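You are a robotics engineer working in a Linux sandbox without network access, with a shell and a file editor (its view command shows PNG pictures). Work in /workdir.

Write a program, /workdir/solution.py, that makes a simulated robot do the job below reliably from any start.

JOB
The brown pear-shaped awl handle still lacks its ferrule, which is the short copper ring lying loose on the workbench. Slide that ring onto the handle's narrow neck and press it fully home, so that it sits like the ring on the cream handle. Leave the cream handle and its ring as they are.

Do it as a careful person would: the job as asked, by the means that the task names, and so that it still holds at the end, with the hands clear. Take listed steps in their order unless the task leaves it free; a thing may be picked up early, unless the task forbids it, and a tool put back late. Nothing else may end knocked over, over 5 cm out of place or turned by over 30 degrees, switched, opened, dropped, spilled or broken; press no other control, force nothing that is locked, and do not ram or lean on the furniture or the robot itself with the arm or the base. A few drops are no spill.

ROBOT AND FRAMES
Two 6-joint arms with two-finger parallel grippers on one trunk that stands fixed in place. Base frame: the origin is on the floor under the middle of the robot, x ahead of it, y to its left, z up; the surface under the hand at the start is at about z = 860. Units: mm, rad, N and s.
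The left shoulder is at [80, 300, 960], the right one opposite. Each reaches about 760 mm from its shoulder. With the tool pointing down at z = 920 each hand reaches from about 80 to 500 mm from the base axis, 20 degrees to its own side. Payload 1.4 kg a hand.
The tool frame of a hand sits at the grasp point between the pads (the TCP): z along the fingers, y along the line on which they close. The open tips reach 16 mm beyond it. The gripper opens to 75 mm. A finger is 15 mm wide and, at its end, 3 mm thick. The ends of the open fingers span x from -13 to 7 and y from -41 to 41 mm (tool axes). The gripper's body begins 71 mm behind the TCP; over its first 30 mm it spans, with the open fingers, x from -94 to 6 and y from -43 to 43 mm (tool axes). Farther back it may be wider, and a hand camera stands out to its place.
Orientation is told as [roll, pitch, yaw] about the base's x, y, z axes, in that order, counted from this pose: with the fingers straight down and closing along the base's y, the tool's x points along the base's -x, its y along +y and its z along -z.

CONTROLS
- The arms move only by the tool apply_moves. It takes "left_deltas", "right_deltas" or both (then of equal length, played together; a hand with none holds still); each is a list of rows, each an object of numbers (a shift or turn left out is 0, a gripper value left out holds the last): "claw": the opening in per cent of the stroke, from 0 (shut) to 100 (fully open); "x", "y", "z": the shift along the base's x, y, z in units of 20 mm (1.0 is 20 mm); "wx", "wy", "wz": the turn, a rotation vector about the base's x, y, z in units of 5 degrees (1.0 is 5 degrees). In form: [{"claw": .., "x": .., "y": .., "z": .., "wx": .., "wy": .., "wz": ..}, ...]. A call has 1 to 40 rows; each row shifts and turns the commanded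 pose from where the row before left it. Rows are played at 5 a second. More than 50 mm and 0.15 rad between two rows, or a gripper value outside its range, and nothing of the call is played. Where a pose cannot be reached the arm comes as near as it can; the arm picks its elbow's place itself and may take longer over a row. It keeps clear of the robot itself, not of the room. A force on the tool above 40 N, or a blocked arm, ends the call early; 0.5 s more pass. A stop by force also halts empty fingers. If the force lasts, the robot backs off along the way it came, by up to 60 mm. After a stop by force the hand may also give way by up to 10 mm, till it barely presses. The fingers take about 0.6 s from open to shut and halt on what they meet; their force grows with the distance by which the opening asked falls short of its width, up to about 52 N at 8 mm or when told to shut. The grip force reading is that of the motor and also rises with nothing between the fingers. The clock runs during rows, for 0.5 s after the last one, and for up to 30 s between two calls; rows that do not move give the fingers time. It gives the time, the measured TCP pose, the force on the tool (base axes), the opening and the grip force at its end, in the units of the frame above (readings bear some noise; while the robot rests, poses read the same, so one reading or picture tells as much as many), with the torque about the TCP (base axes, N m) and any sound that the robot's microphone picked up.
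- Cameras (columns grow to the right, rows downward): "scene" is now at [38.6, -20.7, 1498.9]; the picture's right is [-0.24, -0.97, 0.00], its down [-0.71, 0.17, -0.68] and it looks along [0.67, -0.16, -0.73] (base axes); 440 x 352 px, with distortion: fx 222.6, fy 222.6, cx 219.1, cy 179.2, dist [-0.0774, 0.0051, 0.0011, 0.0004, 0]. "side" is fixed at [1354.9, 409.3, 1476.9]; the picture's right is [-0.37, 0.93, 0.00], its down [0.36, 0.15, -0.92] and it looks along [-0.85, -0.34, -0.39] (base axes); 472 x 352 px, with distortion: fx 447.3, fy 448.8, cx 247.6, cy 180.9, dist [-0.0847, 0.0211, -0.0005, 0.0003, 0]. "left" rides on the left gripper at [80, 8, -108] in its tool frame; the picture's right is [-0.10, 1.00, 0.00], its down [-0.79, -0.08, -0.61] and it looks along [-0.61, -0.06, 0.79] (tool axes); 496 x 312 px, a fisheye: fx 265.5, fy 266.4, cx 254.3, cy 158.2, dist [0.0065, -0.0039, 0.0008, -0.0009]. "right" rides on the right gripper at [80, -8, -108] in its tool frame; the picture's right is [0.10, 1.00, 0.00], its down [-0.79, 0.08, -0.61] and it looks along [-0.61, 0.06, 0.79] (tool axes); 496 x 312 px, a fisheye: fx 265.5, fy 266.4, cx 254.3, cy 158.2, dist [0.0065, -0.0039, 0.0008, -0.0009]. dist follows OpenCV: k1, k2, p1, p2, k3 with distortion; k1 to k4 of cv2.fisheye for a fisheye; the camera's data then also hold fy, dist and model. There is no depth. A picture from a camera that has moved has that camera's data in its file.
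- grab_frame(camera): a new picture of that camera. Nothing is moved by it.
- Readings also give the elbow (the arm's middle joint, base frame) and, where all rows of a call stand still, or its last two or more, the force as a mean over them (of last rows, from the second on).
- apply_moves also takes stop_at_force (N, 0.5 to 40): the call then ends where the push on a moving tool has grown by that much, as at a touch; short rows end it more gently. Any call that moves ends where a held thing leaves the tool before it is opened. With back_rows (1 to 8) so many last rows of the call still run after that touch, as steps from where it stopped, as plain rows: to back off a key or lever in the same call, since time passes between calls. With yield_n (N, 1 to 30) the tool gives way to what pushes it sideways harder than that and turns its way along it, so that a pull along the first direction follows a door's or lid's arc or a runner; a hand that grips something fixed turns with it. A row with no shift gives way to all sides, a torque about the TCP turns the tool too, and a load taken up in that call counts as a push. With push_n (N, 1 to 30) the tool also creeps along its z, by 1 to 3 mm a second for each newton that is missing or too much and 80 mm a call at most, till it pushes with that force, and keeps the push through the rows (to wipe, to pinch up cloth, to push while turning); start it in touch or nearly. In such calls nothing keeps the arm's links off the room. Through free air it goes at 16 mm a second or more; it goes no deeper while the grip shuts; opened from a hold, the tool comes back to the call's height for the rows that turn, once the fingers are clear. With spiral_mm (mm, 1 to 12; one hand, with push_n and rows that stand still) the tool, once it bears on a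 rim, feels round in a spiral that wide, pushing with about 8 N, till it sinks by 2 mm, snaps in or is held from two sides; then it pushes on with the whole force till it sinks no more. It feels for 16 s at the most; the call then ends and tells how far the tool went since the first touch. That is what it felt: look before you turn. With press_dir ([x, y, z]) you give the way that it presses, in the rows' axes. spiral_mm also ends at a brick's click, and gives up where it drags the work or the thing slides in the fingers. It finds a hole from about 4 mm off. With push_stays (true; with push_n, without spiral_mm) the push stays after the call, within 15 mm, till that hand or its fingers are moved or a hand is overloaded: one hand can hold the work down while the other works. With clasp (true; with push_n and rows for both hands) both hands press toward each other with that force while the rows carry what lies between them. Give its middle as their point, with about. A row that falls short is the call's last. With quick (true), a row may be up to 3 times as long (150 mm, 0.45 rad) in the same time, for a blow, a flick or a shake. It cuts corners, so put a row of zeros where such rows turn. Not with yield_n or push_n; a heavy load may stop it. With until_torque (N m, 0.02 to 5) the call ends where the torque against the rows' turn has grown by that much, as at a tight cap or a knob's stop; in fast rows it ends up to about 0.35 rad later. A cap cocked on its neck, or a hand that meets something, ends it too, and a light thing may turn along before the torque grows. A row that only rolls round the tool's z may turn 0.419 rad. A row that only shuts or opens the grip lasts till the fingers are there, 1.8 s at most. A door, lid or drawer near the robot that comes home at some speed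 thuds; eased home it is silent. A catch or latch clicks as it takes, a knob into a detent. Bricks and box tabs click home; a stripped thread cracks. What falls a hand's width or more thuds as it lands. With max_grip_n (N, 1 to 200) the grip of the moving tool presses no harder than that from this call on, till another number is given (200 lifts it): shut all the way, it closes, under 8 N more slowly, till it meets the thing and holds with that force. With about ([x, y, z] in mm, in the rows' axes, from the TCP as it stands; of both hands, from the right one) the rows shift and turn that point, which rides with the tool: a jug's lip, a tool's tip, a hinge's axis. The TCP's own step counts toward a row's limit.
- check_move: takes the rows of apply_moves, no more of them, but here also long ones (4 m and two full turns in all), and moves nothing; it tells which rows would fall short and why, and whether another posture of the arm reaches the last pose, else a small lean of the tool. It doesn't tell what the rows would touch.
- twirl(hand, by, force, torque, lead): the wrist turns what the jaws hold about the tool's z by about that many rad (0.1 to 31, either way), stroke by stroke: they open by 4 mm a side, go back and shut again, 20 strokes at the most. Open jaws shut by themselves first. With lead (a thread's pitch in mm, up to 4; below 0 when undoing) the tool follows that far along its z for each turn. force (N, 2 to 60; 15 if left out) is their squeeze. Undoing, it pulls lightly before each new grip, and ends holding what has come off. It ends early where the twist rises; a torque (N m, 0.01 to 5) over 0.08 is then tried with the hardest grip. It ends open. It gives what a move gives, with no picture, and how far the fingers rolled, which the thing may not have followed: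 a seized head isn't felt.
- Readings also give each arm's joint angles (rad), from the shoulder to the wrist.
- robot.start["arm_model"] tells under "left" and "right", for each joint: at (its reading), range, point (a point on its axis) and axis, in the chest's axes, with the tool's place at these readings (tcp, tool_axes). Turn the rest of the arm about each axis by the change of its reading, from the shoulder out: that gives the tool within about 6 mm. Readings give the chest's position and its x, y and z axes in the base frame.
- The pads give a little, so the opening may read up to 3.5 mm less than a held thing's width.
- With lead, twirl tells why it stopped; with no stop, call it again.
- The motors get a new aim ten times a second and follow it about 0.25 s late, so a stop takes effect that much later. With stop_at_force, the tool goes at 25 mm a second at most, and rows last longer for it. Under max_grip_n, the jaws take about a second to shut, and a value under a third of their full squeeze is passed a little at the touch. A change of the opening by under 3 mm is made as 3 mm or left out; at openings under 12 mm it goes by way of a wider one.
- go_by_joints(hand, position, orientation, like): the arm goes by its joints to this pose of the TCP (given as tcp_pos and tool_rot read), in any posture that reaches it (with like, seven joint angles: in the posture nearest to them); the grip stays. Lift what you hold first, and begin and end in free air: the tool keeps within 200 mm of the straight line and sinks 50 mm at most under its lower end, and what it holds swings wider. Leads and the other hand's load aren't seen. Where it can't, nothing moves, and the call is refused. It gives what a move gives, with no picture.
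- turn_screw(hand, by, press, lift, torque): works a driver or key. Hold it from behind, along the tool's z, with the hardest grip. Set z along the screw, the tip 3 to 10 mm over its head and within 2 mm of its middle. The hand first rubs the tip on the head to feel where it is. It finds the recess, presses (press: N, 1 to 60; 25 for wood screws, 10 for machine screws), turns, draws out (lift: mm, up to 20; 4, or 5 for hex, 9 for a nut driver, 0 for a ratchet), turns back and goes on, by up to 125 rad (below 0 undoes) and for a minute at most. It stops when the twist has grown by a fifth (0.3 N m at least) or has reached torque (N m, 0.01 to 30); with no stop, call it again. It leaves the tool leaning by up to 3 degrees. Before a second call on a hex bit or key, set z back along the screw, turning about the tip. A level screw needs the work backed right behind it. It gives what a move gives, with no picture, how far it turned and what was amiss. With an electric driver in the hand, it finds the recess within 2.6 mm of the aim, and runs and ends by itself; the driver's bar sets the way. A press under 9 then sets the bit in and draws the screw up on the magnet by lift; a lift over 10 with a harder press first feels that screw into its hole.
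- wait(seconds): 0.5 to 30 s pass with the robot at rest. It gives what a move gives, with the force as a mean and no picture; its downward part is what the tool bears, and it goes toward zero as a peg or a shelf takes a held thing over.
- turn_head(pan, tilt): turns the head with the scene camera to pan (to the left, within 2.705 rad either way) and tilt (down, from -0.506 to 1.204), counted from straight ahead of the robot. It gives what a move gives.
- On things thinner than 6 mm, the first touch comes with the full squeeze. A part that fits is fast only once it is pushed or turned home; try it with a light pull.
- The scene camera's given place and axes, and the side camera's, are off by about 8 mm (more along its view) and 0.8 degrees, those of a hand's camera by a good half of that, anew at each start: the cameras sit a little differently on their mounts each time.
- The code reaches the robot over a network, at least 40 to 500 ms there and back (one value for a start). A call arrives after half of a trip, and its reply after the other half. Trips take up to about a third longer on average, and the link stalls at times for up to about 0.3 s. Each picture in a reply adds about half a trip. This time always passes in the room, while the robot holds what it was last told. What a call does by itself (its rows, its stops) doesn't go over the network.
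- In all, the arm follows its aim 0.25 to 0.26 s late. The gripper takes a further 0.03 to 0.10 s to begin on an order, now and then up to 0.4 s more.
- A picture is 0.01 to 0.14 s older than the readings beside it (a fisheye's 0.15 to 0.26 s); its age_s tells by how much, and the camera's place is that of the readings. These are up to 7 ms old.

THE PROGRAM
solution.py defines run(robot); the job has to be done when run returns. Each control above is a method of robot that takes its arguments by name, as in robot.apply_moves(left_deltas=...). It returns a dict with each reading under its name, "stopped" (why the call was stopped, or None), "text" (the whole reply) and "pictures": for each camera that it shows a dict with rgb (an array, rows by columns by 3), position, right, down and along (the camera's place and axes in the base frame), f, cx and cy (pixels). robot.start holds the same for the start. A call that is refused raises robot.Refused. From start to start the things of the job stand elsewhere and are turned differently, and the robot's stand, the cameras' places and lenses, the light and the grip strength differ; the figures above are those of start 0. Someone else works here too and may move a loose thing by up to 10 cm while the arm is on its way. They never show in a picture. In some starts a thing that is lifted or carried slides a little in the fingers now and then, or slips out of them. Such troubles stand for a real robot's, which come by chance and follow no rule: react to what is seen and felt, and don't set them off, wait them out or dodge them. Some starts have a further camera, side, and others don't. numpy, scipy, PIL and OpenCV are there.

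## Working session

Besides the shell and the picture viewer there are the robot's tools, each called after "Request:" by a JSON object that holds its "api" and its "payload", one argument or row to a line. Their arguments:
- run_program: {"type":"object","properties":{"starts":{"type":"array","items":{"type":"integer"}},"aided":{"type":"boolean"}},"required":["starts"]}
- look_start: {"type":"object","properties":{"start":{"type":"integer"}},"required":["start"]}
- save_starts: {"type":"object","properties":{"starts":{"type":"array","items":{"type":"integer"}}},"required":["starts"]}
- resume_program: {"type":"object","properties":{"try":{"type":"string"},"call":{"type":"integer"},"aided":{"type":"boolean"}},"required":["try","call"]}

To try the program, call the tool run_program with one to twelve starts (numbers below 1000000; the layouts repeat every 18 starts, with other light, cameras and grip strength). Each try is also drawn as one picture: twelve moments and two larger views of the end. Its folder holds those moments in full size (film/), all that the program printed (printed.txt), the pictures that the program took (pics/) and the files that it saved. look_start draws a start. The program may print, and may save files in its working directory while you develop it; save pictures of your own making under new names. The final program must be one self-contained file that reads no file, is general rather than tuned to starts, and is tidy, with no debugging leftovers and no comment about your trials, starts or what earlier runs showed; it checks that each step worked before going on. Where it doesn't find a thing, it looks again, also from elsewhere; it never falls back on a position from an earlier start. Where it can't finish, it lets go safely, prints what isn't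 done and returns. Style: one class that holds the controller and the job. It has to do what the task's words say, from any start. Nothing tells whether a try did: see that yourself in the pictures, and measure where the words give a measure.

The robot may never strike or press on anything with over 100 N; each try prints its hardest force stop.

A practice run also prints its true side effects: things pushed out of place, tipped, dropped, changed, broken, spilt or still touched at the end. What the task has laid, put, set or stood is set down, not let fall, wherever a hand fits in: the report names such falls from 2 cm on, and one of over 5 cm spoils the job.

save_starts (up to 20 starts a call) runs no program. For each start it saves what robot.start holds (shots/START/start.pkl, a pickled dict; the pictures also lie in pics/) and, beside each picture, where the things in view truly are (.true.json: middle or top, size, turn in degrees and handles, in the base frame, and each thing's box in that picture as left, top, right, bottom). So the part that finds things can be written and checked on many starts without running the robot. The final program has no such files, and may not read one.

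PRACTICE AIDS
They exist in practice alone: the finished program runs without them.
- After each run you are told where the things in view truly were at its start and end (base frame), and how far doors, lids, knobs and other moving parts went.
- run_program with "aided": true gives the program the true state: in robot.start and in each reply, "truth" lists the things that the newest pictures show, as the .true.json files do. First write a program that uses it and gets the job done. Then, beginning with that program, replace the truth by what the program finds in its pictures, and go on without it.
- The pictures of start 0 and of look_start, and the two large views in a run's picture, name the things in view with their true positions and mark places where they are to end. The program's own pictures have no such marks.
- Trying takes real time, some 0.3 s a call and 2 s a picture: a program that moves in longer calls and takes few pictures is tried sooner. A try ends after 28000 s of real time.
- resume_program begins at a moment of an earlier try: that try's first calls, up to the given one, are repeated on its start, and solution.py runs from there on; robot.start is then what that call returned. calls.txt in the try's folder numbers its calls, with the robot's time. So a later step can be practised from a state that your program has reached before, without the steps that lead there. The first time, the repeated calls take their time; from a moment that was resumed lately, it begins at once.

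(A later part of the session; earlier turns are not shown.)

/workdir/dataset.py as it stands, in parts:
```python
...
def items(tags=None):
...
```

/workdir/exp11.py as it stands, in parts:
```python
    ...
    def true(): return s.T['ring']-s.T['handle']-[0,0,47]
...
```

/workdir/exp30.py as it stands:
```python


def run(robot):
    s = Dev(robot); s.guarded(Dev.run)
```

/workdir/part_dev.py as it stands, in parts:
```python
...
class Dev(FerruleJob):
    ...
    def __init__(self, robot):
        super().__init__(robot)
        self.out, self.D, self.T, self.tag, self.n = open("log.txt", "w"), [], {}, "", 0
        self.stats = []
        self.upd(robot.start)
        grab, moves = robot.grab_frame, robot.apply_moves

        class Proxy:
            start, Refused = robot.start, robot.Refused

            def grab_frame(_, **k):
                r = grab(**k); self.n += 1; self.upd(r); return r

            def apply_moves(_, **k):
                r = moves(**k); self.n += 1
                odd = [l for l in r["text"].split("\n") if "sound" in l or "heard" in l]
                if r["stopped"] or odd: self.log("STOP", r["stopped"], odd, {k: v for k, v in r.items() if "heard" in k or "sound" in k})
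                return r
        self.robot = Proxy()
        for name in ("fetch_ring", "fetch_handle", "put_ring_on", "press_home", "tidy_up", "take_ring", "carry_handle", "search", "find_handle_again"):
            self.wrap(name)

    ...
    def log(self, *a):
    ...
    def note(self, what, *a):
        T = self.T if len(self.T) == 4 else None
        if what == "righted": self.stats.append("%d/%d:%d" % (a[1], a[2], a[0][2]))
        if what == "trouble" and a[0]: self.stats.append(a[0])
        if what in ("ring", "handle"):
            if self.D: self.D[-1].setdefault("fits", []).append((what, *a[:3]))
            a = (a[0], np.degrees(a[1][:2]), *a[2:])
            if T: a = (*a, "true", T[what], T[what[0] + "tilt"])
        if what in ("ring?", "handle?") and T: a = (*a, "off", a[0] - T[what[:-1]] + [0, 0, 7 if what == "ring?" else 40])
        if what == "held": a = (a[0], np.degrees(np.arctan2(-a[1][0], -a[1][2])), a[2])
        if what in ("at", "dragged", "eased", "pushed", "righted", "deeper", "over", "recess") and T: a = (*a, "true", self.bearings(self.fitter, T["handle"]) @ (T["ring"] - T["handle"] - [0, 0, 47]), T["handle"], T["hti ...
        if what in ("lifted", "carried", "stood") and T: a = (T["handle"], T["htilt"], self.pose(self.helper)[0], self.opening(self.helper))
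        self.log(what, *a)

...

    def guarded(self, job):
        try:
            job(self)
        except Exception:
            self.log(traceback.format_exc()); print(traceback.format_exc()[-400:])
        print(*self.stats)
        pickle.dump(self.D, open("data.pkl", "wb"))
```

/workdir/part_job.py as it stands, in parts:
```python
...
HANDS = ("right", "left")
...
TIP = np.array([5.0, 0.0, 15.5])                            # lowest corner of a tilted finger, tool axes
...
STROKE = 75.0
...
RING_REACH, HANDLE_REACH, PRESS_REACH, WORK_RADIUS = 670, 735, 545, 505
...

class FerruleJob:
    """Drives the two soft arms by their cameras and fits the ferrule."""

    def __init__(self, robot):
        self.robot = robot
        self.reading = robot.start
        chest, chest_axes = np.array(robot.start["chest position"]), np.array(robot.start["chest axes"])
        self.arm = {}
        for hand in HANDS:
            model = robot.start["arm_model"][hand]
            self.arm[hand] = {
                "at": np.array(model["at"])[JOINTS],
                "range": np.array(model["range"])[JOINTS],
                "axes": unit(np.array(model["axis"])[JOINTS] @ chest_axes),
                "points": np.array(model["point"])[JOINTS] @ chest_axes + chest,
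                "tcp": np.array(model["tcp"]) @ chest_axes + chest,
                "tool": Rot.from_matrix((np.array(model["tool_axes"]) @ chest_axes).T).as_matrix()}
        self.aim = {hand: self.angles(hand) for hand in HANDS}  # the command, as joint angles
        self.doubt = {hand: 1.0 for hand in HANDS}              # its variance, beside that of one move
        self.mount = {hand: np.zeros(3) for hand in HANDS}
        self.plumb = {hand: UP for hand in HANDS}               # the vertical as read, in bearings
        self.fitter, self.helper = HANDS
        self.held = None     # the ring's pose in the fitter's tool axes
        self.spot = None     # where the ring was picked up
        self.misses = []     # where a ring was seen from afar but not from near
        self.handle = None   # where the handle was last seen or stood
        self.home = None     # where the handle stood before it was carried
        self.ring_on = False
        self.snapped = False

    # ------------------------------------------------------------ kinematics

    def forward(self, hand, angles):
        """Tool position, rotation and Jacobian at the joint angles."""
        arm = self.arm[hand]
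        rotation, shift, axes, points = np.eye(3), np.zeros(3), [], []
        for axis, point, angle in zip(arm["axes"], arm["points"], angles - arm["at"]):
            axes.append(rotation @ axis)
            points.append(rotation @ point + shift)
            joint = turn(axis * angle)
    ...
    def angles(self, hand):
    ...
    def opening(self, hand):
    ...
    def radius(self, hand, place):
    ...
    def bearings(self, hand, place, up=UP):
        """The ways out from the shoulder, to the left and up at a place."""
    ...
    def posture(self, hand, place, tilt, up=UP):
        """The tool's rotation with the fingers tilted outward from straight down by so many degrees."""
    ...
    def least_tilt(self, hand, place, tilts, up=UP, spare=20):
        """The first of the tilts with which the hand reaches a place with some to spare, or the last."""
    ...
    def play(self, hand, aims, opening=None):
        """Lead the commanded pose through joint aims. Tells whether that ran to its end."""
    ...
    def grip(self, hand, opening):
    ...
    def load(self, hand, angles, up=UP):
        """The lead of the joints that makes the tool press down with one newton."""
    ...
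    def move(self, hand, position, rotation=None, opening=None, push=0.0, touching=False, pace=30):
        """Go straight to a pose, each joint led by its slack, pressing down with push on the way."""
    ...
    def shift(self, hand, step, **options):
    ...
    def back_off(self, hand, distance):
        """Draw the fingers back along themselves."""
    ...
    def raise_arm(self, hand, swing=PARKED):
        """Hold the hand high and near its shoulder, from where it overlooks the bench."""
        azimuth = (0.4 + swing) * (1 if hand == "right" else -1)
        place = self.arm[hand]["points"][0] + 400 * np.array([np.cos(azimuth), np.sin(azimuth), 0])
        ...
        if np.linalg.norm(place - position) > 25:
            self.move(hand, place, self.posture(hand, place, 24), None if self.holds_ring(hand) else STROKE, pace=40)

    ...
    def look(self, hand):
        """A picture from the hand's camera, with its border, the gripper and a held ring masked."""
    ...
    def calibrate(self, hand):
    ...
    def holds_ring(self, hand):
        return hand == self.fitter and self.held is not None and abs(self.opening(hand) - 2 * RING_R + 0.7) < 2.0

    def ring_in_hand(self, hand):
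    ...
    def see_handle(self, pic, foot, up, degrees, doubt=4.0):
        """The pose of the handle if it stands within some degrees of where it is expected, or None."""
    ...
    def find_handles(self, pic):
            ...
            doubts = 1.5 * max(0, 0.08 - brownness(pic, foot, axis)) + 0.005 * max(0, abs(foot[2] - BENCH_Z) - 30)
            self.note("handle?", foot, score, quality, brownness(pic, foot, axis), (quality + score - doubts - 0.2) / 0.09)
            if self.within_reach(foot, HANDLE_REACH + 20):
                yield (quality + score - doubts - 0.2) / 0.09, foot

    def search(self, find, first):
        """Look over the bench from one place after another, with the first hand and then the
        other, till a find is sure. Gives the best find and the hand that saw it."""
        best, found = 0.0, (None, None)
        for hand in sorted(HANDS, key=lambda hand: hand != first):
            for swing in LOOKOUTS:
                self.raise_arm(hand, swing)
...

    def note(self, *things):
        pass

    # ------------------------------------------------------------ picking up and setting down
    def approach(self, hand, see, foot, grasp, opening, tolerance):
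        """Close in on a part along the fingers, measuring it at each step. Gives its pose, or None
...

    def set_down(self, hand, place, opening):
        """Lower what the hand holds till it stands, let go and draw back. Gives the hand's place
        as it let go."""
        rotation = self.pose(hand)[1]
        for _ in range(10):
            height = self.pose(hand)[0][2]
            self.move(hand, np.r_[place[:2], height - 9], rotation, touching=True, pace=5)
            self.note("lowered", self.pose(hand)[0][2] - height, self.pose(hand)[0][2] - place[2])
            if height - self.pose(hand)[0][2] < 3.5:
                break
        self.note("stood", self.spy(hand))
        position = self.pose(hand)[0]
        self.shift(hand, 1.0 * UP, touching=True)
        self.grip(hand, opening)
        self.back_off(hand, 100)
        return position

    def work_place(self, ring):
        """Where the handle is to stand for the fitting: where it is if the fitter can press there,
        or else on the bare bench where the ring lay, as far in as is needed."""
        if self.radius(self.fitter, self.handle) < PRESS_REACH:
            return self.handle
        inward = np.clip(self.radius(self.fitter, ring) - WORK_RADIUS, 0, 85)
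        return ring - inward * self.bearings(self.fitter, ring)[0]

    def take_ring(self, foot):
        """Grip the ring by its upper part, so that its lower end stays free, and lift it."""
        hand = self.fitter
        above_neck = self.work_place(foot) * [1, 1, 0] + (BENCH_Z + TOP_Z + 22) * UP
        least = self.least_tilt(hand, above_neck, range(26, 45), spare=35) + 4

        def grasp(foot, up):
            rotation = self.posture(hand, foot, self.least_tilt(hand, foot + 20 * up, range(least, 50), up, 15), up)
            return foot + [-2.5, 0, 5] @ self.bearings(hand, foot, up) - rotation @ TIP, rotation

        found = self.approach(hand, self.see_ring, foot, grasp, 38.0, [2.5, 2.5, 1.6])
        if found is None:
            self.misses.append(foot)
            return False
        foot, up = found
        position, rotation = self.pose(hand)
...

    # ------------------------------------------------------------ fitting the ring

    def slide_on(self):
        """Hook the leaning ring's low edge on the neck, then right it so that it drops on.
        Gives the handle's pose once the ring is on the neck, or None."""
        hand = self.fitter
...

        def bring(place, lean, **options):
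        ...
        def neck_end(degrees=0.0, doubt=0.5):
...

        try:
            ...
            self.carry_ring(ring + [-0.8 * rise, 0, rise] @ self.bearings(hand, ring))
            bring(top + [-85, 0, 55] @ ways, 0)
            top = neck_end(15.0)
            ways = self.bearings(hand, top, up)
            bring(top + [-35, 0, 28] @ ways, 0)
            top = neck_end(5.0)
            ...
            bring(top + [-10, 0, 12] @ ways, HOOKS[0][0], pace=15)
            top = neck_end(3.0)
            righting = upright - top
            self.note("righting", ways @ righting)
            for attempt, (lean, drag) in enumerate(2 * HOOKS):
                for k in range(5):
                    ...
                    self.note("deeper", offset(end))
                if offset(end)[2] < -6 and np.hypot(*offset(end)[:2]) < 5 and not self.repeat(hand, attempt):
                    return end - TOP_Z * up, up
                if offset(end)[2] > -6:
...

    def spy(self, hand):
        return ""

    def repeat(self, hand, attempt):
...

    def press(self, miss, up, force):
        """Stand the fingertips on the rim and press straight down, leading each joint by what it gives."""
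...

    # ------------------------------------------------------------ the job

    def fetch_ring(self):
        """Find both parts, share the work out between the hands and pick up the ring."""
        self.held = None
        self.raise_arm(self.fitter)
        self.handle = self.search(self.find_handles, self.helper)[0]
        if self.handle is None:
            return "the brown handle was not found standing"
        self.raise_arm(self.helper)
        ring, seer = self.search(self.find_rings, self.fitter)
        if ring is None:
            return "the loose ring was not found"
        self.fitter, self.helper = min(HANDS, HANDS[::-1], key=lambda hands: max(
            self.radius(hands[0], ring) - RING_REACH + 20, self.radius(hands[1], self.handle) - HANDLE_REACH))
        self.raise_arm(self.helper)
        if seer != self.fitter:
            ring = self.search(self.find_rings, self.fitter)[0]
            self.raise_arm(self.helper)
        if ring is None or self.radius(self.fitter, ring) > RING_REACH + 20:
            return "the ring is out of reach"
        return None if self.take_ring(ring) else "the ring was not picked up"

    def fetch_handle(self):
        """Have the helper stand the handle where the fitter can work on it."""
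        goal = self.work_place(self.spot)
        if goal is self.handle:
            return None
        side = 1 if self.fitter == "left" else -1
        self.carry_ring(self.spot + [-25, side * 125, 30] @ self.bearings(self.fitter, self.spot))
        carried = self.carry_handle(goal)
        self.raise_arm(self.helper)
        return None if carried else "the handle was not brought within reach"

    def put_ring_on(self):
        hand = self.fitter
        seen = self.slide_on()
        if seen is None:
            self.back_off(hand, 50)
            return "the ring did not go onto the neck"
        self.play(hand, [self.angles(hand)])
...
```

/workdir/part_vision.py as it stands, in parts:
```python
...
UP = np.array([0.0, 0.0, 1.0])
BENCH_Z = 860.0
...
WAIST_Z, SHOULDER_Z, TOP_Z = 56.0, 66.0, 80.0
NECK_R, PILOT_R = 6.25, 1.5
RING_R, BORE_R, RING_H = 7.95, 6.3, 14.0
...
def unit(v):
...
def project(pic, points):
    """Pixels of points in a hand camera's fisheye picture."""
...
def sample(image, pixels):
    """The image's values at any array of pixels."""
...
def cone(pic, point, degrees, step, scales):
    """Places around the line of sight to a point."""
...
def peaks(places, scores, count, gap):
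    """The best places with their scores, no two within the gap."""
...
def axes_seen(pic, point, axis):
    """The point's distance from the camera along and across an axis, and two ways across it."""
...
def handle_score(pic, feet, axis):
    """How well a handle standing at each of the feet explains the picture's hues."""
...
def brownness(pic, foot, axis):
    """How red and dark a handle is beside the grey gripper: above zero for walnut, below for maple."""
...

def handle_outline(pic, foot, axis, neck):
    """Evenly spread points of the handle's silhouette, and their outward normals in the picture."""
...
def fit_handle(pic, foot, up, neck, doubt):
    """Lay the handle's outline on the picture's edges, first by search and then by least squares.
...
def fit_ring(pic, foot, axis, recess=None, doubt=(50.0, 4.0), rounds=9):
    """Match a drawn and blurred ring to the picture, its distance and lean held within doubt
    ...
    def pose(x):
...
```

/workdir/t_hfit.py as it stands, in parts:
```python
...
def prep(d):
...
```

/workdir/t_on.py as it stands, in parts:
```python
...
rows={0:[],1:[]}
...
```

```bash
cd /workdir && cat t_on.py && ls shots/0 shots/0/pics && python3 -c "
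import json,glob
for s in (0,5,16,12):
    seen={}
    for f in glob.glob(f'shots/{s}/pics/*.true.json'):
        d=json.load(open(f))
        for t in (d if isinstance(d,list) else d.get('things',d)):
            seen[(t['name'],tuple(t.get('centre',t.get('top',[0]))))]=t.get('size')
    print(s); [print('  ',k,v) for k,v in seen.items()]
"
```

```text
from t_hfit import *
rows={0:[],1:[]}
for f in sorted(glob.glob('runs/02[678]_*/data.pkl')):
    for d in pickle.load(open(f,'rb')):
        if not d.get('fits') or d['fits'][0][0]!='handle' or d['fits'][0][3]<.14 or d['tag'].startswith('put_ring'): continue
        p=prep(d);a,b=d['fits'][0][1:3]
        if np.linalg.norm(a+70*b-p['position'])<185 and d['tag'].startswith('carry'): continue
        on=int(d['tag'].startswith('press') or any(x['tag'].startswith('press') for x in [] ) or abs(d['T']['ring'][2]-933)<3 and np.linalg.norm((d['T']['ring']-d['T']['handle'])[:2])<5)
        away,side=axes_seen(p,a,b)[2:];img=np.log(cv2.GaussianBlur(p['image'],(0,0),.7)+5)
        g=lambda P:np.median(sample(img,project(p,P)).reshape(-1,3),0)
        neck=g((a+np.linspace(70,76,4)[:,None]*b-7*away)[:,None]+np.array([-3.5,0,3.5])[:,None]*side)
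        body=g(a+np.linspace(25,55,7)[:,None]*b-10*away)
        rows[on].append([neck[0]-neck[1]-body[0]+body[1],neck[1]-body[1],fit_handle(p,a,b,RING_R,.5)[2]-fit_handle(p,a,b,NECK_R,.5)[2]])
np.set_printoptions(precision=2)
for k in rows: print(k,len(rows[k]),'\n',np.percentile(rows[k],[0,3,50,97,100],axis=0).T)
shots/0:
pics
start.pkl

shots/0/pics:
000_left.json
000_left.png
000_left.true.json
000_right.json
000_right.png
000_right.true.json
000_scene.json
000_scene.png
000_scene.true.json
000_side.json
000_side.png
000_side.true.json
0
   ('walnut awl handle', (479.0, 62.0, 900.0)) [39.0, 39.0, 80.0]
   ('copper ferrule', (530.0, -150.0, 867.0)) [17.0, 16.0, 14.0]
   ('sliding caliper', (714.0, -330.0, 863.0)) [200.0, 68.0, 5.0]
   ('caliper slider', (706.0, -391.0, 864.0)) None
   ('speed dial', (682.0, 444.0, 967.0)) None
   ('lathe switch', (687.0, 492.0, 965.0)) None
   ('pencil', (750.0, -180.0, 864.0)) [172.0, 8.0, 8.0]
   ('half-inch copper pipe', (765.0, -345.0, 868.0)) [260.0, 17.0, 16.0]
   ('cherry blank', (755.0, -105.0, 880.0)) [174.0, 40.0, 40.0]
   ('steel awl shaft', (819.0, -320.0, 862.0)) [4.0, 4.0, 100.0]
   ('spindle gouge', (861.0, 187.0, 877.0)) [399.0, 34.0, 34.0]
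   ('maple blank', (750.0, -30.0, 880.0)) [174.0, 40.0, 40.0]
5
   ('walnut awl handle', (635.0, 175.0, 900.0)) [39.0, 39.0, 80.0]
   ('caliper slider', (505.0, -280.0, 864.0)) None
   ('sliding caliper', (554.0, -243.0, 863.0)) [200.0, 68.0, 5.0]
   ('half-inch copper pipe', (580.0, -290.0, 868.0)) [260.0, 17.0, 16.0]
   ('steel awl shaft', (636.0, -311.0, 862.0)) [4.0, 4.0, 100.0]
   ('paint brush', (583.0, -477.0, 868.0)) [220.0, 51.0, 17.0]
   ('steel awl shaft', (672.0, -346.0, 862.0)) [4.0, 4.0, 100.0]
   ('pencil', (686.0, -163.0, 864.0)) [172.0, 8.0, 8.0]
   ('copper ferrule', (552.0, 14.0, 867.0)) [17.0, 16.0, 14.0]
   ('wooden mallet', (781.0, -407.0, 890.0)) [307.0, 115.0, 61.0]
   ('cherry blank', (742.0, -113.0, 880.0)) [174.0, 40.0, 40.0]
16
   ('walnut awl handle', (679.0, 173.0, 900.0)) [39.0, 39.0, 80.0]
   ('caliper slider', (541.0, -316.0, 864.0)) None
   ('sliding caliper', (590.0, -279.0, 863.0)) [200.0, 68.0, 5.0]
   ('half-inch copper pipe', (615.0, -325.0, 868.0)) [260.0, 17.0, 16.0]
   ('steel awl shaft', (671.0, -346.0, 862.0)) [4.0, 4.0, 100.0]
   ('paint brush', (619.0, -513.0, 868.0)) [220.0, 51.0, 17.0]
   ('steel awl shaft', (707.0, -382.0, 862.0)) [4.0, 4.0, 100.0]
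   ('copper ferrule', (587.0, -21.0, 867.0)) [17.0, 16.0, 14.0]
   ('pencil', (721.0, -198.0, 864.0)) [172.0, 8.0, 8.0]
   ('cherry blank', (778.0, -148.0, 880.0)) [174.0, 40.0, 40.0]
   ('wooden mallet', (817.0, -442.0, 890.0)) [307.0, 115.0, 61.0]
12
   ('walnut awl handle', (566.0, 60.0, 900.0)) [39.0, 39.0, 80.0]
   ('copper ferrule', (480.0, -200.0, 867.0)) [17.0, 16.0, 14.0]
   ('speed dial', (632.0, 394.0, 967.0)) None
   ('sliding caliper', (664.0, -380.0, 863.0)) [200.0, 68.0, 5.0]
   ('lathe switch', (637.0, 442.0, 965.0)) None
   ('caliper slider', (656.0, -441.0, 864.0)) None
   ('pencil', (700.0, -230.0, 864.0)) [172.0, 8.0, 8.0]
   ('half-inch copper pipe', (715.0, -395.0, 868.0)) [260.0, 17.0, 16.0]
   ('cherry blank', (705.0, -155.0, 880.0)) [174.0, 40.0, 40.0]
   ('maple blank', (700.0, -80.0, 880.0)) [174.0, 40.0, 40.0]
   ('steel awl shaft', (769.0, -370.0, 862.0)) [4.0, 4.0, 100.0]
   ('clump of shavings before the tailstock', (658.0, 578.0, 869.0)) [95.0, 47.0, 18.0]
   ('spindle gouge', (811.0, 137.0, 877.0)) [399.0, 34.0, 34.0]
   ('steel awl shaft', (820.0, -370.0, 862.0)) [4.0, 4.0, 100.0]
   ('roughing gouge', (811.0, 205.0, 877.0)) [399.0, 34.0, 34.0]
```

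```bash
cd /workdir && sed -n 1,14p t_hfit.py && cat > t_inhand.py <<'EOF'
from t_hfit import *
import re
for f in sorted(glob.glob('runs/028_*/data.pkl')):
    D=pickle.load(open(f,'rb')); last=None
    for d in D:
        if not d['tag'].startswith('carry_handle'): continue
        if d.get('fits') and d['fits'][0][0]=='handle' and d['width']>60:
            a,b=d['fits'][0][1:3]; P,R=d['pose']; last=((a-P)@R,b@R)
        elif 15<d['width']<26 and last is not None:
            p=prep(d); P,R=d['pose']; out=[]
            on=abs(d['T']['ring'][2]-d['T']['handle'][2]-33)<3
            for dz in (0,5,10):
                foot=P+R@last[0]+dz*UP; up=R@last[1]
                feet = cone(p, foot + 40 * up, 3.5, 2.0, (0.87, 1, 1.15)) - 40 * up
                gs=[foot]+[x for x,_ in peaks(feet, handle_score(p, feet, up), 3, 12)]
                a,b,q=max((fit_handle(p,g,up,RING_R if on else NECK_R,2.0) for g in gs),key=lambda x:x[2])
                out.append((np.round((a+WAIST_Z*b-P)@np.array([np.cross(R[:,1],UP),R[:,1],UP]).T,1),round(q,2)))
            print(f[5:16],d['n'],d['width'],*out, np.round(d['T']['handle'][2]+16-P[2],1))
EOF
python3 t_inhand.py
```

```text
import sys,pickle,glob
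from part_vision import *
import part_vision as V
np.set_printoptions(suppress=True,precision=1,linewidth=200)
def prep(d):
    p=dict(d['pic']);p['image']=p['rgb'].astype(np.float32);p['mask']=d['mask'].astype(np.float32);return p
def fit2(pic, foot, axis, neck, reach=8, mode='rel', swell=.5, sig=4., last=.8):
    first_middle, first_axis, grown = foot + 40 * axis, axis, 0.
    for width, blur in ((reach, 1.5), (min(reach, 4), 1.0), (2, last), (1.5, last)):
        points, normals = handle_outline(pic, foot, axis, neck)
        if len(points) < 20: return foot, axis, 0.0, 0
        colours = strips(pic, project(pic, points)+grown*normals, normals, width)
        level_=gaussian_filter1d(colours, 2 * blur + 4, 1) if mode=='rel' else colours.mean(1,keepdims=True)
        change = derivative(colours, blur) / (level_ + 10)
028_start41 35 19.0 (array([ 0.1,  0.3, -4. ]), np.float64(0.22)) (array([ 0.1,  0.3, -4. ]), np.float64(0.22)) (array([ 0.3,  0.3, -4. ]), np.float64(0.22)) -6.9
028_start41 37 18.7 (array([-4.8, -0.2, -4.6]), np.float64(0.32)) (array([-4.3, -0.2, -4.6]), np.float64(0.32)) (array([-4.3, -0.2, -4.6]), np.float64(0.32)) -7.8
028_start41 41 18.7 (array([-4.5, -0.1, -4.3]), np.float64(0.34)) (array([-4.5, -0.1, -4.3]), np.float64(0.34)) (array([-4.9, -0.1, -4.3]), np.float64(0.34)) -6.4
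028_start41 202 19.8 (array([-1.5, -0.2, -2.6]), np.float64(0.34)) (array([-1.5, -0.2, -2.6]), np.float64(0.34)) (array([-1.5, -0.2, -2.6]), np.float64(0.34)) -6.0
028_start41 204 19.8 (array([-1.5,  0. , -2.7]), np.float64(0.29)) (array([-1.4,  0. , -2.7]), np.float64(0.29)) (array([-1.4,  0. , -2.7]), np.float64(0.29)) -4.3
028_start41 208 19.7 (array([-0.8,  0.3, -2.7]), np.float64(0.28)) (array([-0.8,  0.3, -2.7]), np.float64(0.28)) (array([-0.8,  0.3, -2.7]), np.float64(0.28)) -4.2
028_start42 35 19.4 (array([-4.8, -0. , -1.5]), np.float64(0.24)) (array([-5.1,  0. , -1.5]), np.float64(0.24)) (array([-5.7, -0.4, -1.4]), np.float64(0.24)) -5.5
028_start42 37 19.4 (array([-2.5, -0.1, -2.4]), np.float64(0.27)) (array([-4.1,  0.2, -2.3]), np.float64(0.27)) (array([-3.2, -0.2, -2.4]), np.float64(0.27)) -6.5
028_start42 41 19.4 (array([-3.5,  0.2, -2.8]), np.float64(0.27)) (array([-3.7, -0. , -2.8]), np.float64(0.26)) (array([-3.3,  0.2, -2.8]), np.float64(0.27)) -6.3
028_start42 175 20.6 (array([ 4.6,  0.3, -4.8]), np.float64(0.28)) (array([ 4.6,  0.3, -4.8]), np.float64(0.28)) (array([ 4.6,  0.3, -4.8]), np.float64(0.28)) -10.2
028_start44 52 19.7 (array([ 0.3, -0.6, -1.2]), np.float64(0.25)) (array([ 0.3, -0.6, -1.2]), np.float64(0.25)) (array([ 0.3, -0.6, -1.2]), np.float64(0.25)) -2.6
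028_start44 54 19.7 (array([ 0.5, -0.6, -1.3]), np.float64(0.21)) (array([ 0.5, -0.6, -1.3]), np.float64(0.21)) (array([ 0.5, -0.6, -1.3]), np.float64(0.21)) -2.1
028_start44 58 19.7 (array([ 0.3, -0.7, -1.4]), np.float64(0.2)) (array([ 0.3, -0.3, -1.4]), np.float64(0.2)) (array([ 0.4, -0.3, -1.4]), np.float64(0.2)) -1.5
028_start44 261 19.7 (array([-0.1, -1. ,  0.4]), np.float64(0.2)) (array([-0.1, -1. ,  0.4]), np.float64(0.2)) (array([-0.1, -1. ,  0.4]), np.float64(0.2)) -1.8
028_start44 263 19.4 (array([-0.8, -0.5, -0.3]), np.float64(0.24)) (array([-0.8, -0.5, -0.3]), np.float64(0.24)) (array([-0.8, -0.5, -0.3]), np.float64(0.24)) -0.7
028_start44 267 19.4 (array([-1. , -0.7, -0.8]), np.float64(0.21)) (array([-1. , -0.7, -0.8]), np.float64(0.21)) (array([-11.2,   0.9,   1.8]), np.float64(0.11)) -0.5
028_start45 64 19.6 (array([-0.2,  1. , -2.2]), np.float64(0.32)) (array([-0.2,  1. , -2.2]), np.float64(0.32)) (array([-0.2,  1. , -2.2]), np.float64(0.32)) -13.7
028_start45 66 18.4 (array([ 1.4,  0.3, -9.3]), np.float64(0.3)) (array([ 1.4,  0.3, -9.3]), np.float64(0.3)) (array([ 1.6,  0.2, -9.2]), np.float64(0.29)) -21.4
028_start45 69 18.4 (array([ 2.5,  0.2, -8.7]), np.float64(0.27)) (array([ 3. ,  0.2, -8.5]), np.float64(0.27)) (array([ 3.1,  0.2, -8.5]), np.float64(0.27)) -20.1
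028_start45 200 19.4 (array([-2. ,  0.5, -1.1]), np.float64(0.33)) (array([-2. ,  0.5, -1.1]), np.float64(0.33)) (array([-2. ,  0.5, -1.1]), np.float64(0.33)) -12.9
028_start45 202 19.4 (array([-1.8,  1.2, -1.4]), np.float64(0.37)) (array([-1.8,  1.2, -1.4]), np.float64(0.37)) (array([-1.8,  1.2, -1.4]), np.float64(0.37)) -12.1
028_start45 206 19.4 (array([-1.9,  1. , -1.4]), np.float64(0.33)) (array([-1.9,  1. , -1.4]), np.float64(0.33)) (array([-1.9,  1. , -1.4]), np.float64(0.33)) -11.5
028_start49 43 19.8 (array([-1.5,  0.1,  0.1]), np.float64(0.35)) (array([-1.5,  0.1,  0.1]), np.float64(0.35)) (array([-1.5,  0.1,  0.1]), np.float64(0.35)) -8.3
028_start49 45 19.8 (array([-1.2, -0. , -0.1]), np.float64(0.3)) (array([-1.2, -0. , -0.1]), np.float64(0.3)) (array([-1.2, -0. , -0.1]), np.float64(0.3)) -6.7
028_start49 49 19.5 (array([-1.2, -0.3, -0.8]), np.float64(0.26)) (array([-1.5, -0.3, -0.8]), np.float64(0.26)) (array([-1.8, -0.3, -0.8]), np.float64(0.27)) -6.2
028_start49 180 18.5 (array([-4.3, -1.8, -0. ]), np.float64(0.34)) (array([-4.3, -1.8, -0. ]), np.float64(0.34)) (array([-4.2, -1.9, -0.1]), np.float64(0.34)) -6.1
028_start49 182 18.0 (array([-8.7, -0. , -0.4]), np.float64(0.35)) (array([-8.7, -0. , -0.4]), np.float64(0.35)) (array([-8.7, -0. , -0.4]), np.float64(0.35)) -7.1
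028_start49 186 18.0 (array([-8.9, -0.2, -0. ]), np.float64(0.26)) (array([-8.9, -0.2, -0. ]), np.float64(0.26)) (array([-8.9, -0.1, -0. ]), np.float64(0.26)) -6.3
```

```bash
cd /workdir && cat >> t_on.py <<'EOF'
pickle.dump(rows,open('on_rows.pkl','wb'))
for k in rows:
    r=np.array(rows[k]); s=(r[:,0]-0.25)/0.25+(-r[:,1]-0.55)/0.3+r[:,2]/0.04
    print(k,np.sort(s)[:6],np.sort(s)[-6:])
    s=r[:,0]-r[:,1]; print(k,np.sort(s)[:6],np.sort(s)[-6:])
EOF
timeout 550 python3 t_on.py
```

```text
0 41 
 [[-0.01 -0.    0.07  0.14  0.18]
 [-0.53 -0.46 -0.25 -0.09 -0.08]
 [-0.08 -0.07 -0.04 -0.    0.03]]
1 129 
 [[-0.16  0.19  0.52  0.67  0.7 ]
 [-1.21 -1.17 -0.84 -0.12  0.23]
 [-0.04 -0.02  0.04  0.08  0.09]]
0 [-3.82 -3.56 -3.56 -3.49 -3.47 -3.47] [-1.79 -1.66 -1.64 -1.59 -1.35 -0.75]
0 [0.14 0.14 0.15 0.15 0.17 0.18] [0.46 0.5  0.51 0.54 0.55 0.58]
1 [-3.92 -1.21 -1.05 -0.92 -0.84 -0.78] [5.1  5.18 5.21 5.28 5.32 5.7 ]
1 [-0.39  0.16  0.3   0.35  0.36  0.4 ] [1.83 1.84 1.85 1.87 1.89 1.9 ]
```

```bash
cd /workdir && python3 - <<'EOF'
import pickle,glob,numpy as np
for f in sorted(glob.glob('runs/02[1-8]_*/data.pkl')):
    D=pickle.load(open(f,'rb')); out=[]
    for a,b in zip(D,D[1:]):
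        for k in ('ring','handle'):
            if k in a['T'] and k in b['T'] and np.linalg.norm(a['T'][k]-b['T'][k])>12 and a['T'][k][2]<(870 if k=='ring' else 902) and b['T'][k][2]<(870 if k=='ring' else 902):
                out.append((k,a['tag'],b['tag'],a['T'][k].astype(int).tolist(),b['T'][k].astype(int).tolist()))
    print(f[5:16],[o for o in out if not (o[0]=='handle' and o[1].startswith('carry') and o[2].startswith('carry'))])
EOF
```

```text
021_start19 [('handle', 'carry34', 'slide44', [639, 102, 900], [523, -67, 900])]
021_start21 []
021_start7/ []
022_start19 []
022_start7/ []
023_start19 [('handle', 'carry34', 'slide46', [639, 102, 900], [526, -71, 900])]
023_start21 [('handle', 'carry34', 'slide47', [514, 151, 900], [538, -98, 900])]
023_start7/ []
024_start18 []
025_start18 []
026_start19 []
026_start21 []
027_start36 []
027_start38 []
027_start40 []
027_start41 []
027_start42 []
027_start44 []
027_start45 []
027_start47 []
027_start48 []
027_start49 []
027_start52 []
027_start53 []
028_start41 []
028_start42 []
028_start44 []
028_start45 [('ring', 'take_ring25', 'search31', [587, -21, 867], [602, -12, 867])]
028_start49 []
```

```bash
cd /workdir && cp part_job.py part_job_v5.py && python3 - <<'EOF'
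s=open('part_job.py').read()
def rep(a,b,n=1):
    global s
    assert s.count(a)>=1,(a,)
    assert n==0 or s.count(a)==n,(a,s.count(a))
    s=s.replace(a,b)
def between(a,b,new):
    global s
    i=s.index(a); j=s.index(b,i)
    s=s[:i]+new+s[j:]

between('HOVER = ','\n\nclass FerruleJob','''CLEARANCE = 10.0                                            # of the carried handle over the bench
HOVER = np.array([-4.5, 0, 5])                              # the ring from the neck's end: out, left, up
HOOKS = ((8, 4), (9, 6), (7, 3), (10, 4), (6, 5), (8, 8))   # the ring's lean in degrees, and its drag
RIM_Z = TOP_Z + 1.5                                         # of a ring that is on the neck but not home
''')
between('        self.held = None     # the ring','\n    # ------------------------------------------------------------ kinematics','''        self.held = None      # the ring's pose in the fitter's tool axes
        self.spot = None      # where the ring was first picked up
        self.misses = []      # where a ring was seen from afar but not from near
        self.empty_grips = 0
        self.handle = None    # where the handle was last seen or stood
        self.home = None      # where the handle stood before it was carried
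        self.ring_on = False
        self.snapped = False
''')
rep('None if self.holds_ring(hand) else STROKE, pace=40','STROKE, pace=40')
rep('''self.held is not None and abs(self.opening(hand) - 2 * RING_R + 0.7) < 2.0
''','''self.held is not None and 12 < self.opening(hand) < 17.5

    def holds_handle(self):
        return 15 < self.opening(self.helper) < 26
''')
rep('''            self.note("handle?", foot, score, quality, brownness(pic, foot, axis), (quality + score - doubts - 0.2) / 0.09)
''','''            self.note("handle?", foot, score, quality, brownness(pic, foot, axis), (quality + score - doubts - 0.15) / 0.14)
''')
rep('yield (quality + score - doubts - 0.2) / 0.09, foot','yield (quality + score - doubts - 0.15) / 0.14, foot')
rep('''        other, till a find is sure. Gives the best find and the hand that saw it."""''','''        other if that is free, till a find is sure. Gives the best find and the hand that saw it."""''')
rep('''        for hand in sorted(HANDS, key=lambda hand: hand != first):
            for swing''','''        for hand in [first] + [hand for hand in HANDS if hand != first and not self.holds_ring(hand)]:
            for swing''')
between('    def set_down(','    # ------------------------------------------------------------ fitting the ring','''    def set_down(self, hand, place, opening):
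        """Lower what the hand holds till it stands, let go and draw back. Gives the hand's place
        as it let go."""
        rotation = self.pose(hand)[1]
        for _ in range(10):
            height = self.pose(hand)[0][2]
            self.move(hand, np.r_[place[:2], height - 9], rotation, touching=True, pace=5)
            self.note("lowered", self.pose(hand)[0][2] - height, self.pose(hand)[0][2] - place[2])
            if height - self.pose(hand)[0][2] < 3.5:
                break
        position = self.pose(hand)[0]
        self.shift(hand, 1.0 * UP, touching=True)
        self.grip(hand, opening)
        self.back_off(hand, 100)
        return position

    def work_place(self, ring):
        """Where the handle is to stand for the fitting: where it is if the fitter can press there,
        or else on the bare bench where the ring lay, as far in as is needed."""
        if self.radius(self.fitter, self.handle) < PRESS_REACH:
            return self.handle
        inward = np.clip(self.radius(self.fitter, ring) - WORK_RADIUS, 0, 85)
        return ring - inward * self.bearings(self.fitter, ring)[0]

    def take_ring(self, foot):
        """Grip the ring by its upper part, so that its lower end stays free, and lift it."""
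        hand = self.fitter
        work = self.work_place(foot if self.spot is None else self.spot)
        least = self.least_tilt(hand, np.r_[work[:2], BENCH_Z + TOP_Z + 22], range(26, 45), spare=35) + 4
        tip = TIP - [0, 0, 2.5 * min(self.empty_grips, 2)]

        def grasp(foot, up):
            rotation = self.posture(hand, foot, self.least_tilt(hand, foot + 20 * up, range(least, 50), up, 15), up)
            return foot + [-2.5, 0, 5] @ self.bearings(hand, foot, up) - rotation @ tip, rotation

        found = self.approach(hand, self.see_ring, foot, grasp, 38.0, [2.5, 2.5, 1.6])
        if found is None:
            self.misses.append(foot)
            return False
        foot, up = found
        position, rotation = self.pose(hand)
        self.held = (foot - position) @ rotation * [1, 0, 1], unit(up @ rotation * [1, 0, 1])
        self.plumb[hand] = self.bearings(hand, foot) @ up
        self.spot = foot if self.spot is None else self.spot
        self.grip(hand, 0)
        if not self.holds_ring(hand):
            self.held, self.empty_grips = None, self.empty_grips + 1
            self.grip(hand, 38.0)
        self.shift(hand, 20 * up, pace=10)
        return self.holds_ring(hand)

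    def carry_ring(self, place):
        """Bring the held ring upright to a place."""
        hand = self.fitter
        up = self.plumb[hand] @ self.bearings(hand, place)
        rotation = self.posture(hand, place, self.ring_tilt(), up)
        self.move(hand, place - rotation @ self.held[0], rotation, pace=15)

    def ring_tilt(self):
        """The tilt of the fingers at which the held ring is upright."""
        return np.degrees(np.arctan2(-self.held[1][0], -self.held[1][2]))

    def hold_ring_aside(self):
        """Hold the ring low over the bench beside its spot, away from the helper and the handle."""
        hand = self.fitter
        aside = self.spot + [-25, 125 if hand == "left" else -125, 0] @ self.bearings(hand, self.spot)
        if np.linalg.norm((aside - self.handle)[:2]) < 90:
            aside = self.spot
        height = self.ring_in_hand(hand)[0][2]
        if height > aside[2] + 35:
            self.carry_ring(np.r_[aside[:2], height])
        self.carry_ring(aside + 20 * UP)

    def lay_ring_down(self):
        if self.holds_ring(self.fitter):
            self.hold_ring_aside()
            self.set_down(self.fitter, self.pose(self.fitter)[0], 38.0)
        self.held = None

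    def take_handle(self, goal):
        """Grip the handle by its waist, with fingers tilted so that they also reach the goal.
        Gives its pose, or None."""
        hand = self.helper
        farthest = max(self.handle, goal, key=lambda place: self.radius(hand, place))
        tilt = self.least_tilt(hand, np.r_[farthest[:2], BENCH_Z + TOP_Z], range(48, 70, 2), spare=35)

        def grasp(foot, up):
            out = self.bearings(hand, foot)[0]
            return foot + WAIST_Z * up + 3 * out, self.posture(hand, foot, tilt, unit(up - (up @ out) * out))

        found = self.approach(hand, self.see_handle, self.handle, grasp, STROKE, [3.5, 2, 2.5])
        if found is not None:
            self.grip(hand, 0)
            self.note("gripped", self.opening(hand))
            self.home = found[0] if self.home is None else self.home
        return found

    def carry_handle(self, foot, up, goal):
        """Carry the gripped handle low and slowly toward the goal, watching it in the fingers, and
        stand it down: there, or as soon as it slides. Tells whether it stands at the goal."""
        hand = self.helper
        start, rotation = self.pose(hand)
        waist, axis, heights = (foot + WAIST_Z * up - start) @ rotation, up @ rotation, []
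        way = (goal - foot) * [1, 1, 0]
        for share in np.linspace(0, 1, int(np.linalg.norm(way) / 60) + 2):
            place = start + share * way
            turned = self.bearings(hand, place).T @ self.bearings(hand, start) @ rotation
            if not (self.holds_handle() and self.move(hand, place + CLEARANCE * UP, turned, pace=7)):
                break
            position, turned = self.pose(hand)
            seen = self.see_handle(self.look(hand), position + turned @ (waist - WAIST_Z * axis), turned @ axis, 3.5, 2.0)
            if seen is not None:
                heights.append(seen[0][2] - position[2])
                self.note("carried", heights[-1])
                if heights[-1] < heights[0] - 4:
                    break
        position = self.pose(hand)[0]
        if self.holds_handle():
            position = self.set_down(hand, place if np.linalg.norm(place - position) < 20 else position, STROKE)
        else:
            self.grip(hand, STROKE)
            self.back_off(hand, 100)
        self.handle = foot + (position - start) * [1, 1, 0]
        seen = self.see_handle(self.look(hand), self.handle, up, 8.0)
        return seen is not None and np.linalg.norm((seen[0] - goal)[:2]) < 22

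    def bring_handle(self, goal):
        """Stand the handle at the goal, taking it anew as often as needed. Tells whether it is there."""
        for _ in range(6):
            found = self.take_handle(goal) if self.radius(self.helper, self.handle) < HANDLE_REACH else None
            if found is None and not self.find_handle():
                break
            if found is not None and self.carry_handle(*found, goal):
                return True
        return False

''')
rep('bring(top + [-85, 0, 55] @ ways, 0)','bring(top + [-65, 0, 45] @ ways, 0, pace=20)')
rep('bring(top + [-35, 0, 28] @ ways, 0)','bring(top + [-35, 0, 28] @ ways, 0, pace=20)')
rep(', self.spy(hand))',')',0)
rep(' and not self.repeat(hand, attempt)','')
rep('for attempt, (lean, drag) in enumerate(2 * HOOKS):','for lean, drag in 2 * HOOKS:')
between('    def spy(','    def press(','''    def hover(self, height, degrees):
        """Hold the nearly shut fingertips so high over the neck and measure the handle again.
        Gives the picture and the handle's pose in it, which is None if it is not seen."""
        hand = self.fitter
        up = self.plumb[hand] @ self.bearings(hand, self.handle)
        rim = self.handle + RIM_Z * up
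        rotation = self.posture(hand, rim, self.least_tilt(hand, rim + 30 * UP, range(22, 50, 2), spare=35), up)
        if self.opening(hand) > 14:
            self.move(hand, rim + [-15, 0, 40] @ self.bearings(hand, rim) - rotation @ TIP, rotation)
            self.grip(hand, 11.3)
        self.move(hand, rim + height * up - rotation @ TIP, rotation, pace=15)
        pic = self.look(hand)
        seen = self.see_handle(pic, self.handle, up, degrees, 0.5)
        if seen is not None:
            self.handle = seen[0] + RIM_Z * (seen[1] - up)
        return pic, seen

    def recess(self):
        """How far the neck's end lies below the rim of the ring on it. None if no ring is seen there."""
        pic, seen = self.hover(22, 8.0)
        if seen is None or not wears_ring(pic, *seen):
            return None
        foot, axis = seen
        depth = fit_ring(pic, foot + (SHOULDER_Z + 1) * axis, axis, 0.8, doubt=(2.0, 1.0))[3]
        self.note("recess", depth)
        return depth

    def stand_over_ring(self, up):
        """Bring the fingertips just over the ring's rim. Gives their offset from it, or None."""
        hand = self.fitter
        for height in (20, 10, 4, 4, 4, 4, 4):
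            if self.hover(height, 8.0 if height > 10 else 3.0)[1] is None:
                return None
            position, rotation = self.pose(hand)
            miss = self.bearings(hand, self.handle, up) @ (position + rotation @ TIP - self.handle - RIM_Z * up)
            self.note("over", miss)
            if miss[2] < 7 and abs(miss[0]) < 2.5 and abs(miss[1]) < 0.8:
                break
        return miss

''')
i=s.index('    # ------------------------------------------------------------ the job')
s=s[:i]+'''    # ------------------------------------------------------------ the job
    # Each step gives what held it up, or None.

    def locate_handle(self):
        if self.holds_ring(self.fitter):
            self.hold_ring_aside()
            if self.find_handle():
                return None
        self.lay_ring_down()
        self.raise_arm(self.fitter)
        return None if self.find_handle() else "the brown handle was not found standing"

    def fetch_ring(self):
        """Find the ring, share the work out between the hands and pick the ring up."""
        self.raise_arm(self.helper)
        if self.ring_on or self.holds_ring(self.fitter):
            return None
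        ring, seer = self.search(self.find_rings, self.fitter)
        if ring is None:
            self.ring_on = self.spot is not None and self.work_place(self.spot) is self.handle and self.recess() is not None
            return None if self.ring_on else "the loose ring was not found"
        self.fitter, self.helper = min(HANDS, HANDS[::-1], key=lambda hands: max(
            self.radius(hands[0], ring) - RING_REACH + 20, self.radius(hands[1], self.handle) - HANDLE_REACH))
        self.raise_arm(self.helper)
        if seer != self.fitter:
            ring = self.search(self.find_rings, self.fitter)[0]
            self.raise_arm(self.helper)
        if ring is None or self.radius(self.fitter, ring) > RING_REACH + 20:
            return "the ring is out of reach"
        return None if self.take_ring(ring) else "the ring was not picked up"

    def fetch_handle(self):
        """Have the helper stand the handle where the fitter can work on it."""
        goal = self.work_place(self.spot)
        if np.linalg.norm((goal - self.handle)[:2]) < 30:
            return None
        if self.holds_ring(self.fitter):
            self.hold_ring_aside()
        brought = self.bring_handle(goal)
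        self.raise_arm(self.helper)
        return None if brought else "the handle was not brought within reach"

    def put_ring_on(self):
        hand = self.fitter
        if self.ring_on:
            return None
        if not self.holds_ring(hand):
            return "the ring slipped from the fingers"
        foot = self.slide_on()
        if foot is None:
            self.back_off(hand, 40)
            return "the ring did not go onto the neck"
        self.play(hand, [self.angles(hand)])
        self.grip(hand, 32)
        self.back_off(hand, 40)
        self.held, self.handle, self.ring_on = None, foot, True
        return None

    def press_home(self):
        """Press the ring down till it snaps home or is seen to sit level with the neck's end."""
        up = self.plumb[self.fitter] @ self.bearings(self.fitter, self.handle)
        self.snapped = False
        for force in (26, 32, 36):
            miss = self.stand_over_ring(up)
            if miss is None:
                return "the handle was lost from sight"
            self.press(miss, up, force)
            depth = self.recess()
            if depth is None or depth < (1.1 if self.snapped else 0.5):
                break
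        if self.snapped or depth is not None and depth < 0.5:
            return None
        self.ring_on = depth is not None
        return "the ring was not pressed home"

    def fit_ferrule(self):
        """Go through the steps, and after a setback take them up again from what is found."""
        for hand in HANDS:
            self.raise_arm(hand)
            self.calibrate(hand)
        for _ in range(8):
            trouble = (self.locate_handle() or self.fetch_ring() or self.fetch_handle()
                       or self.put_ring_on() or self.press_home())
            self.note("trouble", trouble)
            if trouble is None:
                break
        return trouble

    def return_handle(self):
        self.lay_ring_down()
        self.raise_arm(self.fitter)
        if self.home is None or self.bring_handle(self.home):
            return None
        return "the handle does not stand in its place"

    def run(self):
        try:
            troubles = [self.fit_ferrule(), self.return_handle()]
        except self.robot.Refused as refusal:
            troubles = [f"the robot refused a call ({refusal})"]
            self.lay_ring_down()
            if self.holds_handle():
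                self.set_down(self.helper, self.pose(self.helper)[0], STROKE)
        for hand in HANDS:
            self.raise_arm(hand)
        print(f"Not done: {'; '.join(filter(None, troubles))}." if any(troubles) else "The ring is pressed home.")
'''
rep('''        Gives the handle's pose once the ring is on the neck, or None."""''','''        Gives the handle's foot once the ring is on the neck, or None."""''')
rep('return end - TOP_Z * up, up','return end - TOP_Z * up')
rep('''                top = neck_end(3.0)
        except LookupError:''','''                top = neck_end(3.0)
            self.back_off(hand, 40)
            self.lay_ring_down()
        except LookupError:''')
rep('''    def note(self, *things):
        pass
''','''    def find_handle(self):
        foot = self.search(self.find_handles, self.helper)[0]
        self.handle = self.handle if foot is None else foot
        return foot is not None
''')
open('part_job.py','w').write(s)

s=open('part_vision.py').read()
rep('''def handle_outline(''','''def wears_ring(pic, foot, axis):
    """Whether a handle's neck is clad in copper, which is redder and darker than the wood."""
    away, side = axes_seen(pic, foot, axis)[2:]
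    neck = [foot + z * axis + y * side - 7 * away for z in (70, 72, 74, 76) for y in (-3.5, 0, 3.5)]
    body = [foot + z * axis - 10 * away for z in range(25, 56, 5)]
    neck, body = (np.median(sample(pic["image"], project(pic, np.array(part))), 0) for part in (neck, body))
    return np.log((neck + 5) / (body + 5)) @ [1, -2, 0] > 0.65


def handle_outline(''')
open('part_vision.py','w').write(s)

s=open('part_dev.py').read()
rep('("fetch_ring", "fetch_handle", "put_ring_on", "press_home", "tidy_up", "take_ring", "carry_handle", "search", "find_handle_again")','("locate_handle", "fetch_ring", "fetch_handle", "put_ring_on", "press_home", "return_handle", "take_ring", "take_handle", "carry_handle", "search", "lay_ring_down")')
between('    def spy(','    def guarded','')
rep('''if what in ("lifted", "carried", "stood") and T: a = (T["handle"], T["htilt"], self.pose(self.helper)[0], self.opening(self.helper))''','''if what == "carried": a = (*a, self.opening(self.helper), self.pose(self.helper)[0], *((T["handle"], T["htilt"]) if T else ()))
        if what == "gripped": self.stats.append("G")
        if what == "recess": self.stats.append("r%.1f" % a[0])''')
rep('''if r["stopped"] or odd: self.log(''','''if r["stopped"]: self.stats.append("STOP(%s@%d)" % (self.tag, self.n))
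                if r["stopped"] or odd: self.log(''')
rep('''        self.log(what, *a)''','''        if what in ("ring?", "handle?") and a[-3 if T else -1] < -1.5: return
        self.log(what, *a)''')
open('part_dev.py','w').write(s)
EOF
cat > build.py <<'EOF'
import sys,re
vision,job=open('part_vision.py').read(),open('part_job.py').read()
if len(sys.argv)>1:
    text=vision+job+open('part_dev.py').read()+open(sys.argv[1]).read()
else:
    text=vision.rstrip('\n')+'\n\n'+re.sub(r'(?m)^ *self\.note\(.*\n','',job)+'\n\ndef run(robot):\n    FerruleJob(robot).run()\n'
open('solution.py','w').write(text)
compile(text,'solution.py','exec')
print(len(text.split('\n')),'lines')
EOF
python3 build.py exp30.py; python3 -m pyflakes solution.py 2>&1 | head
```

```text
1229 lines
python3.13: No module named pyflakes
```

```bash
cd /workdir && python3 - <<'EOF'
s=open('part_job.py').read()
a='''            self.ring_on = self.spot is not None and self.work_place(self.spot) is self.handle and self.recess() is not None
'''
b='''            if self.spot is not None and self.radius(self.fitter, self.handle) < RING_REACH:
                self.ring_on = self.recess() is not None
'''
assert a in s
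open('part_job.py','w').write(s.replace(a,b))
EOF
python3 build.py exp30.py
```

```text
1230 lines
```

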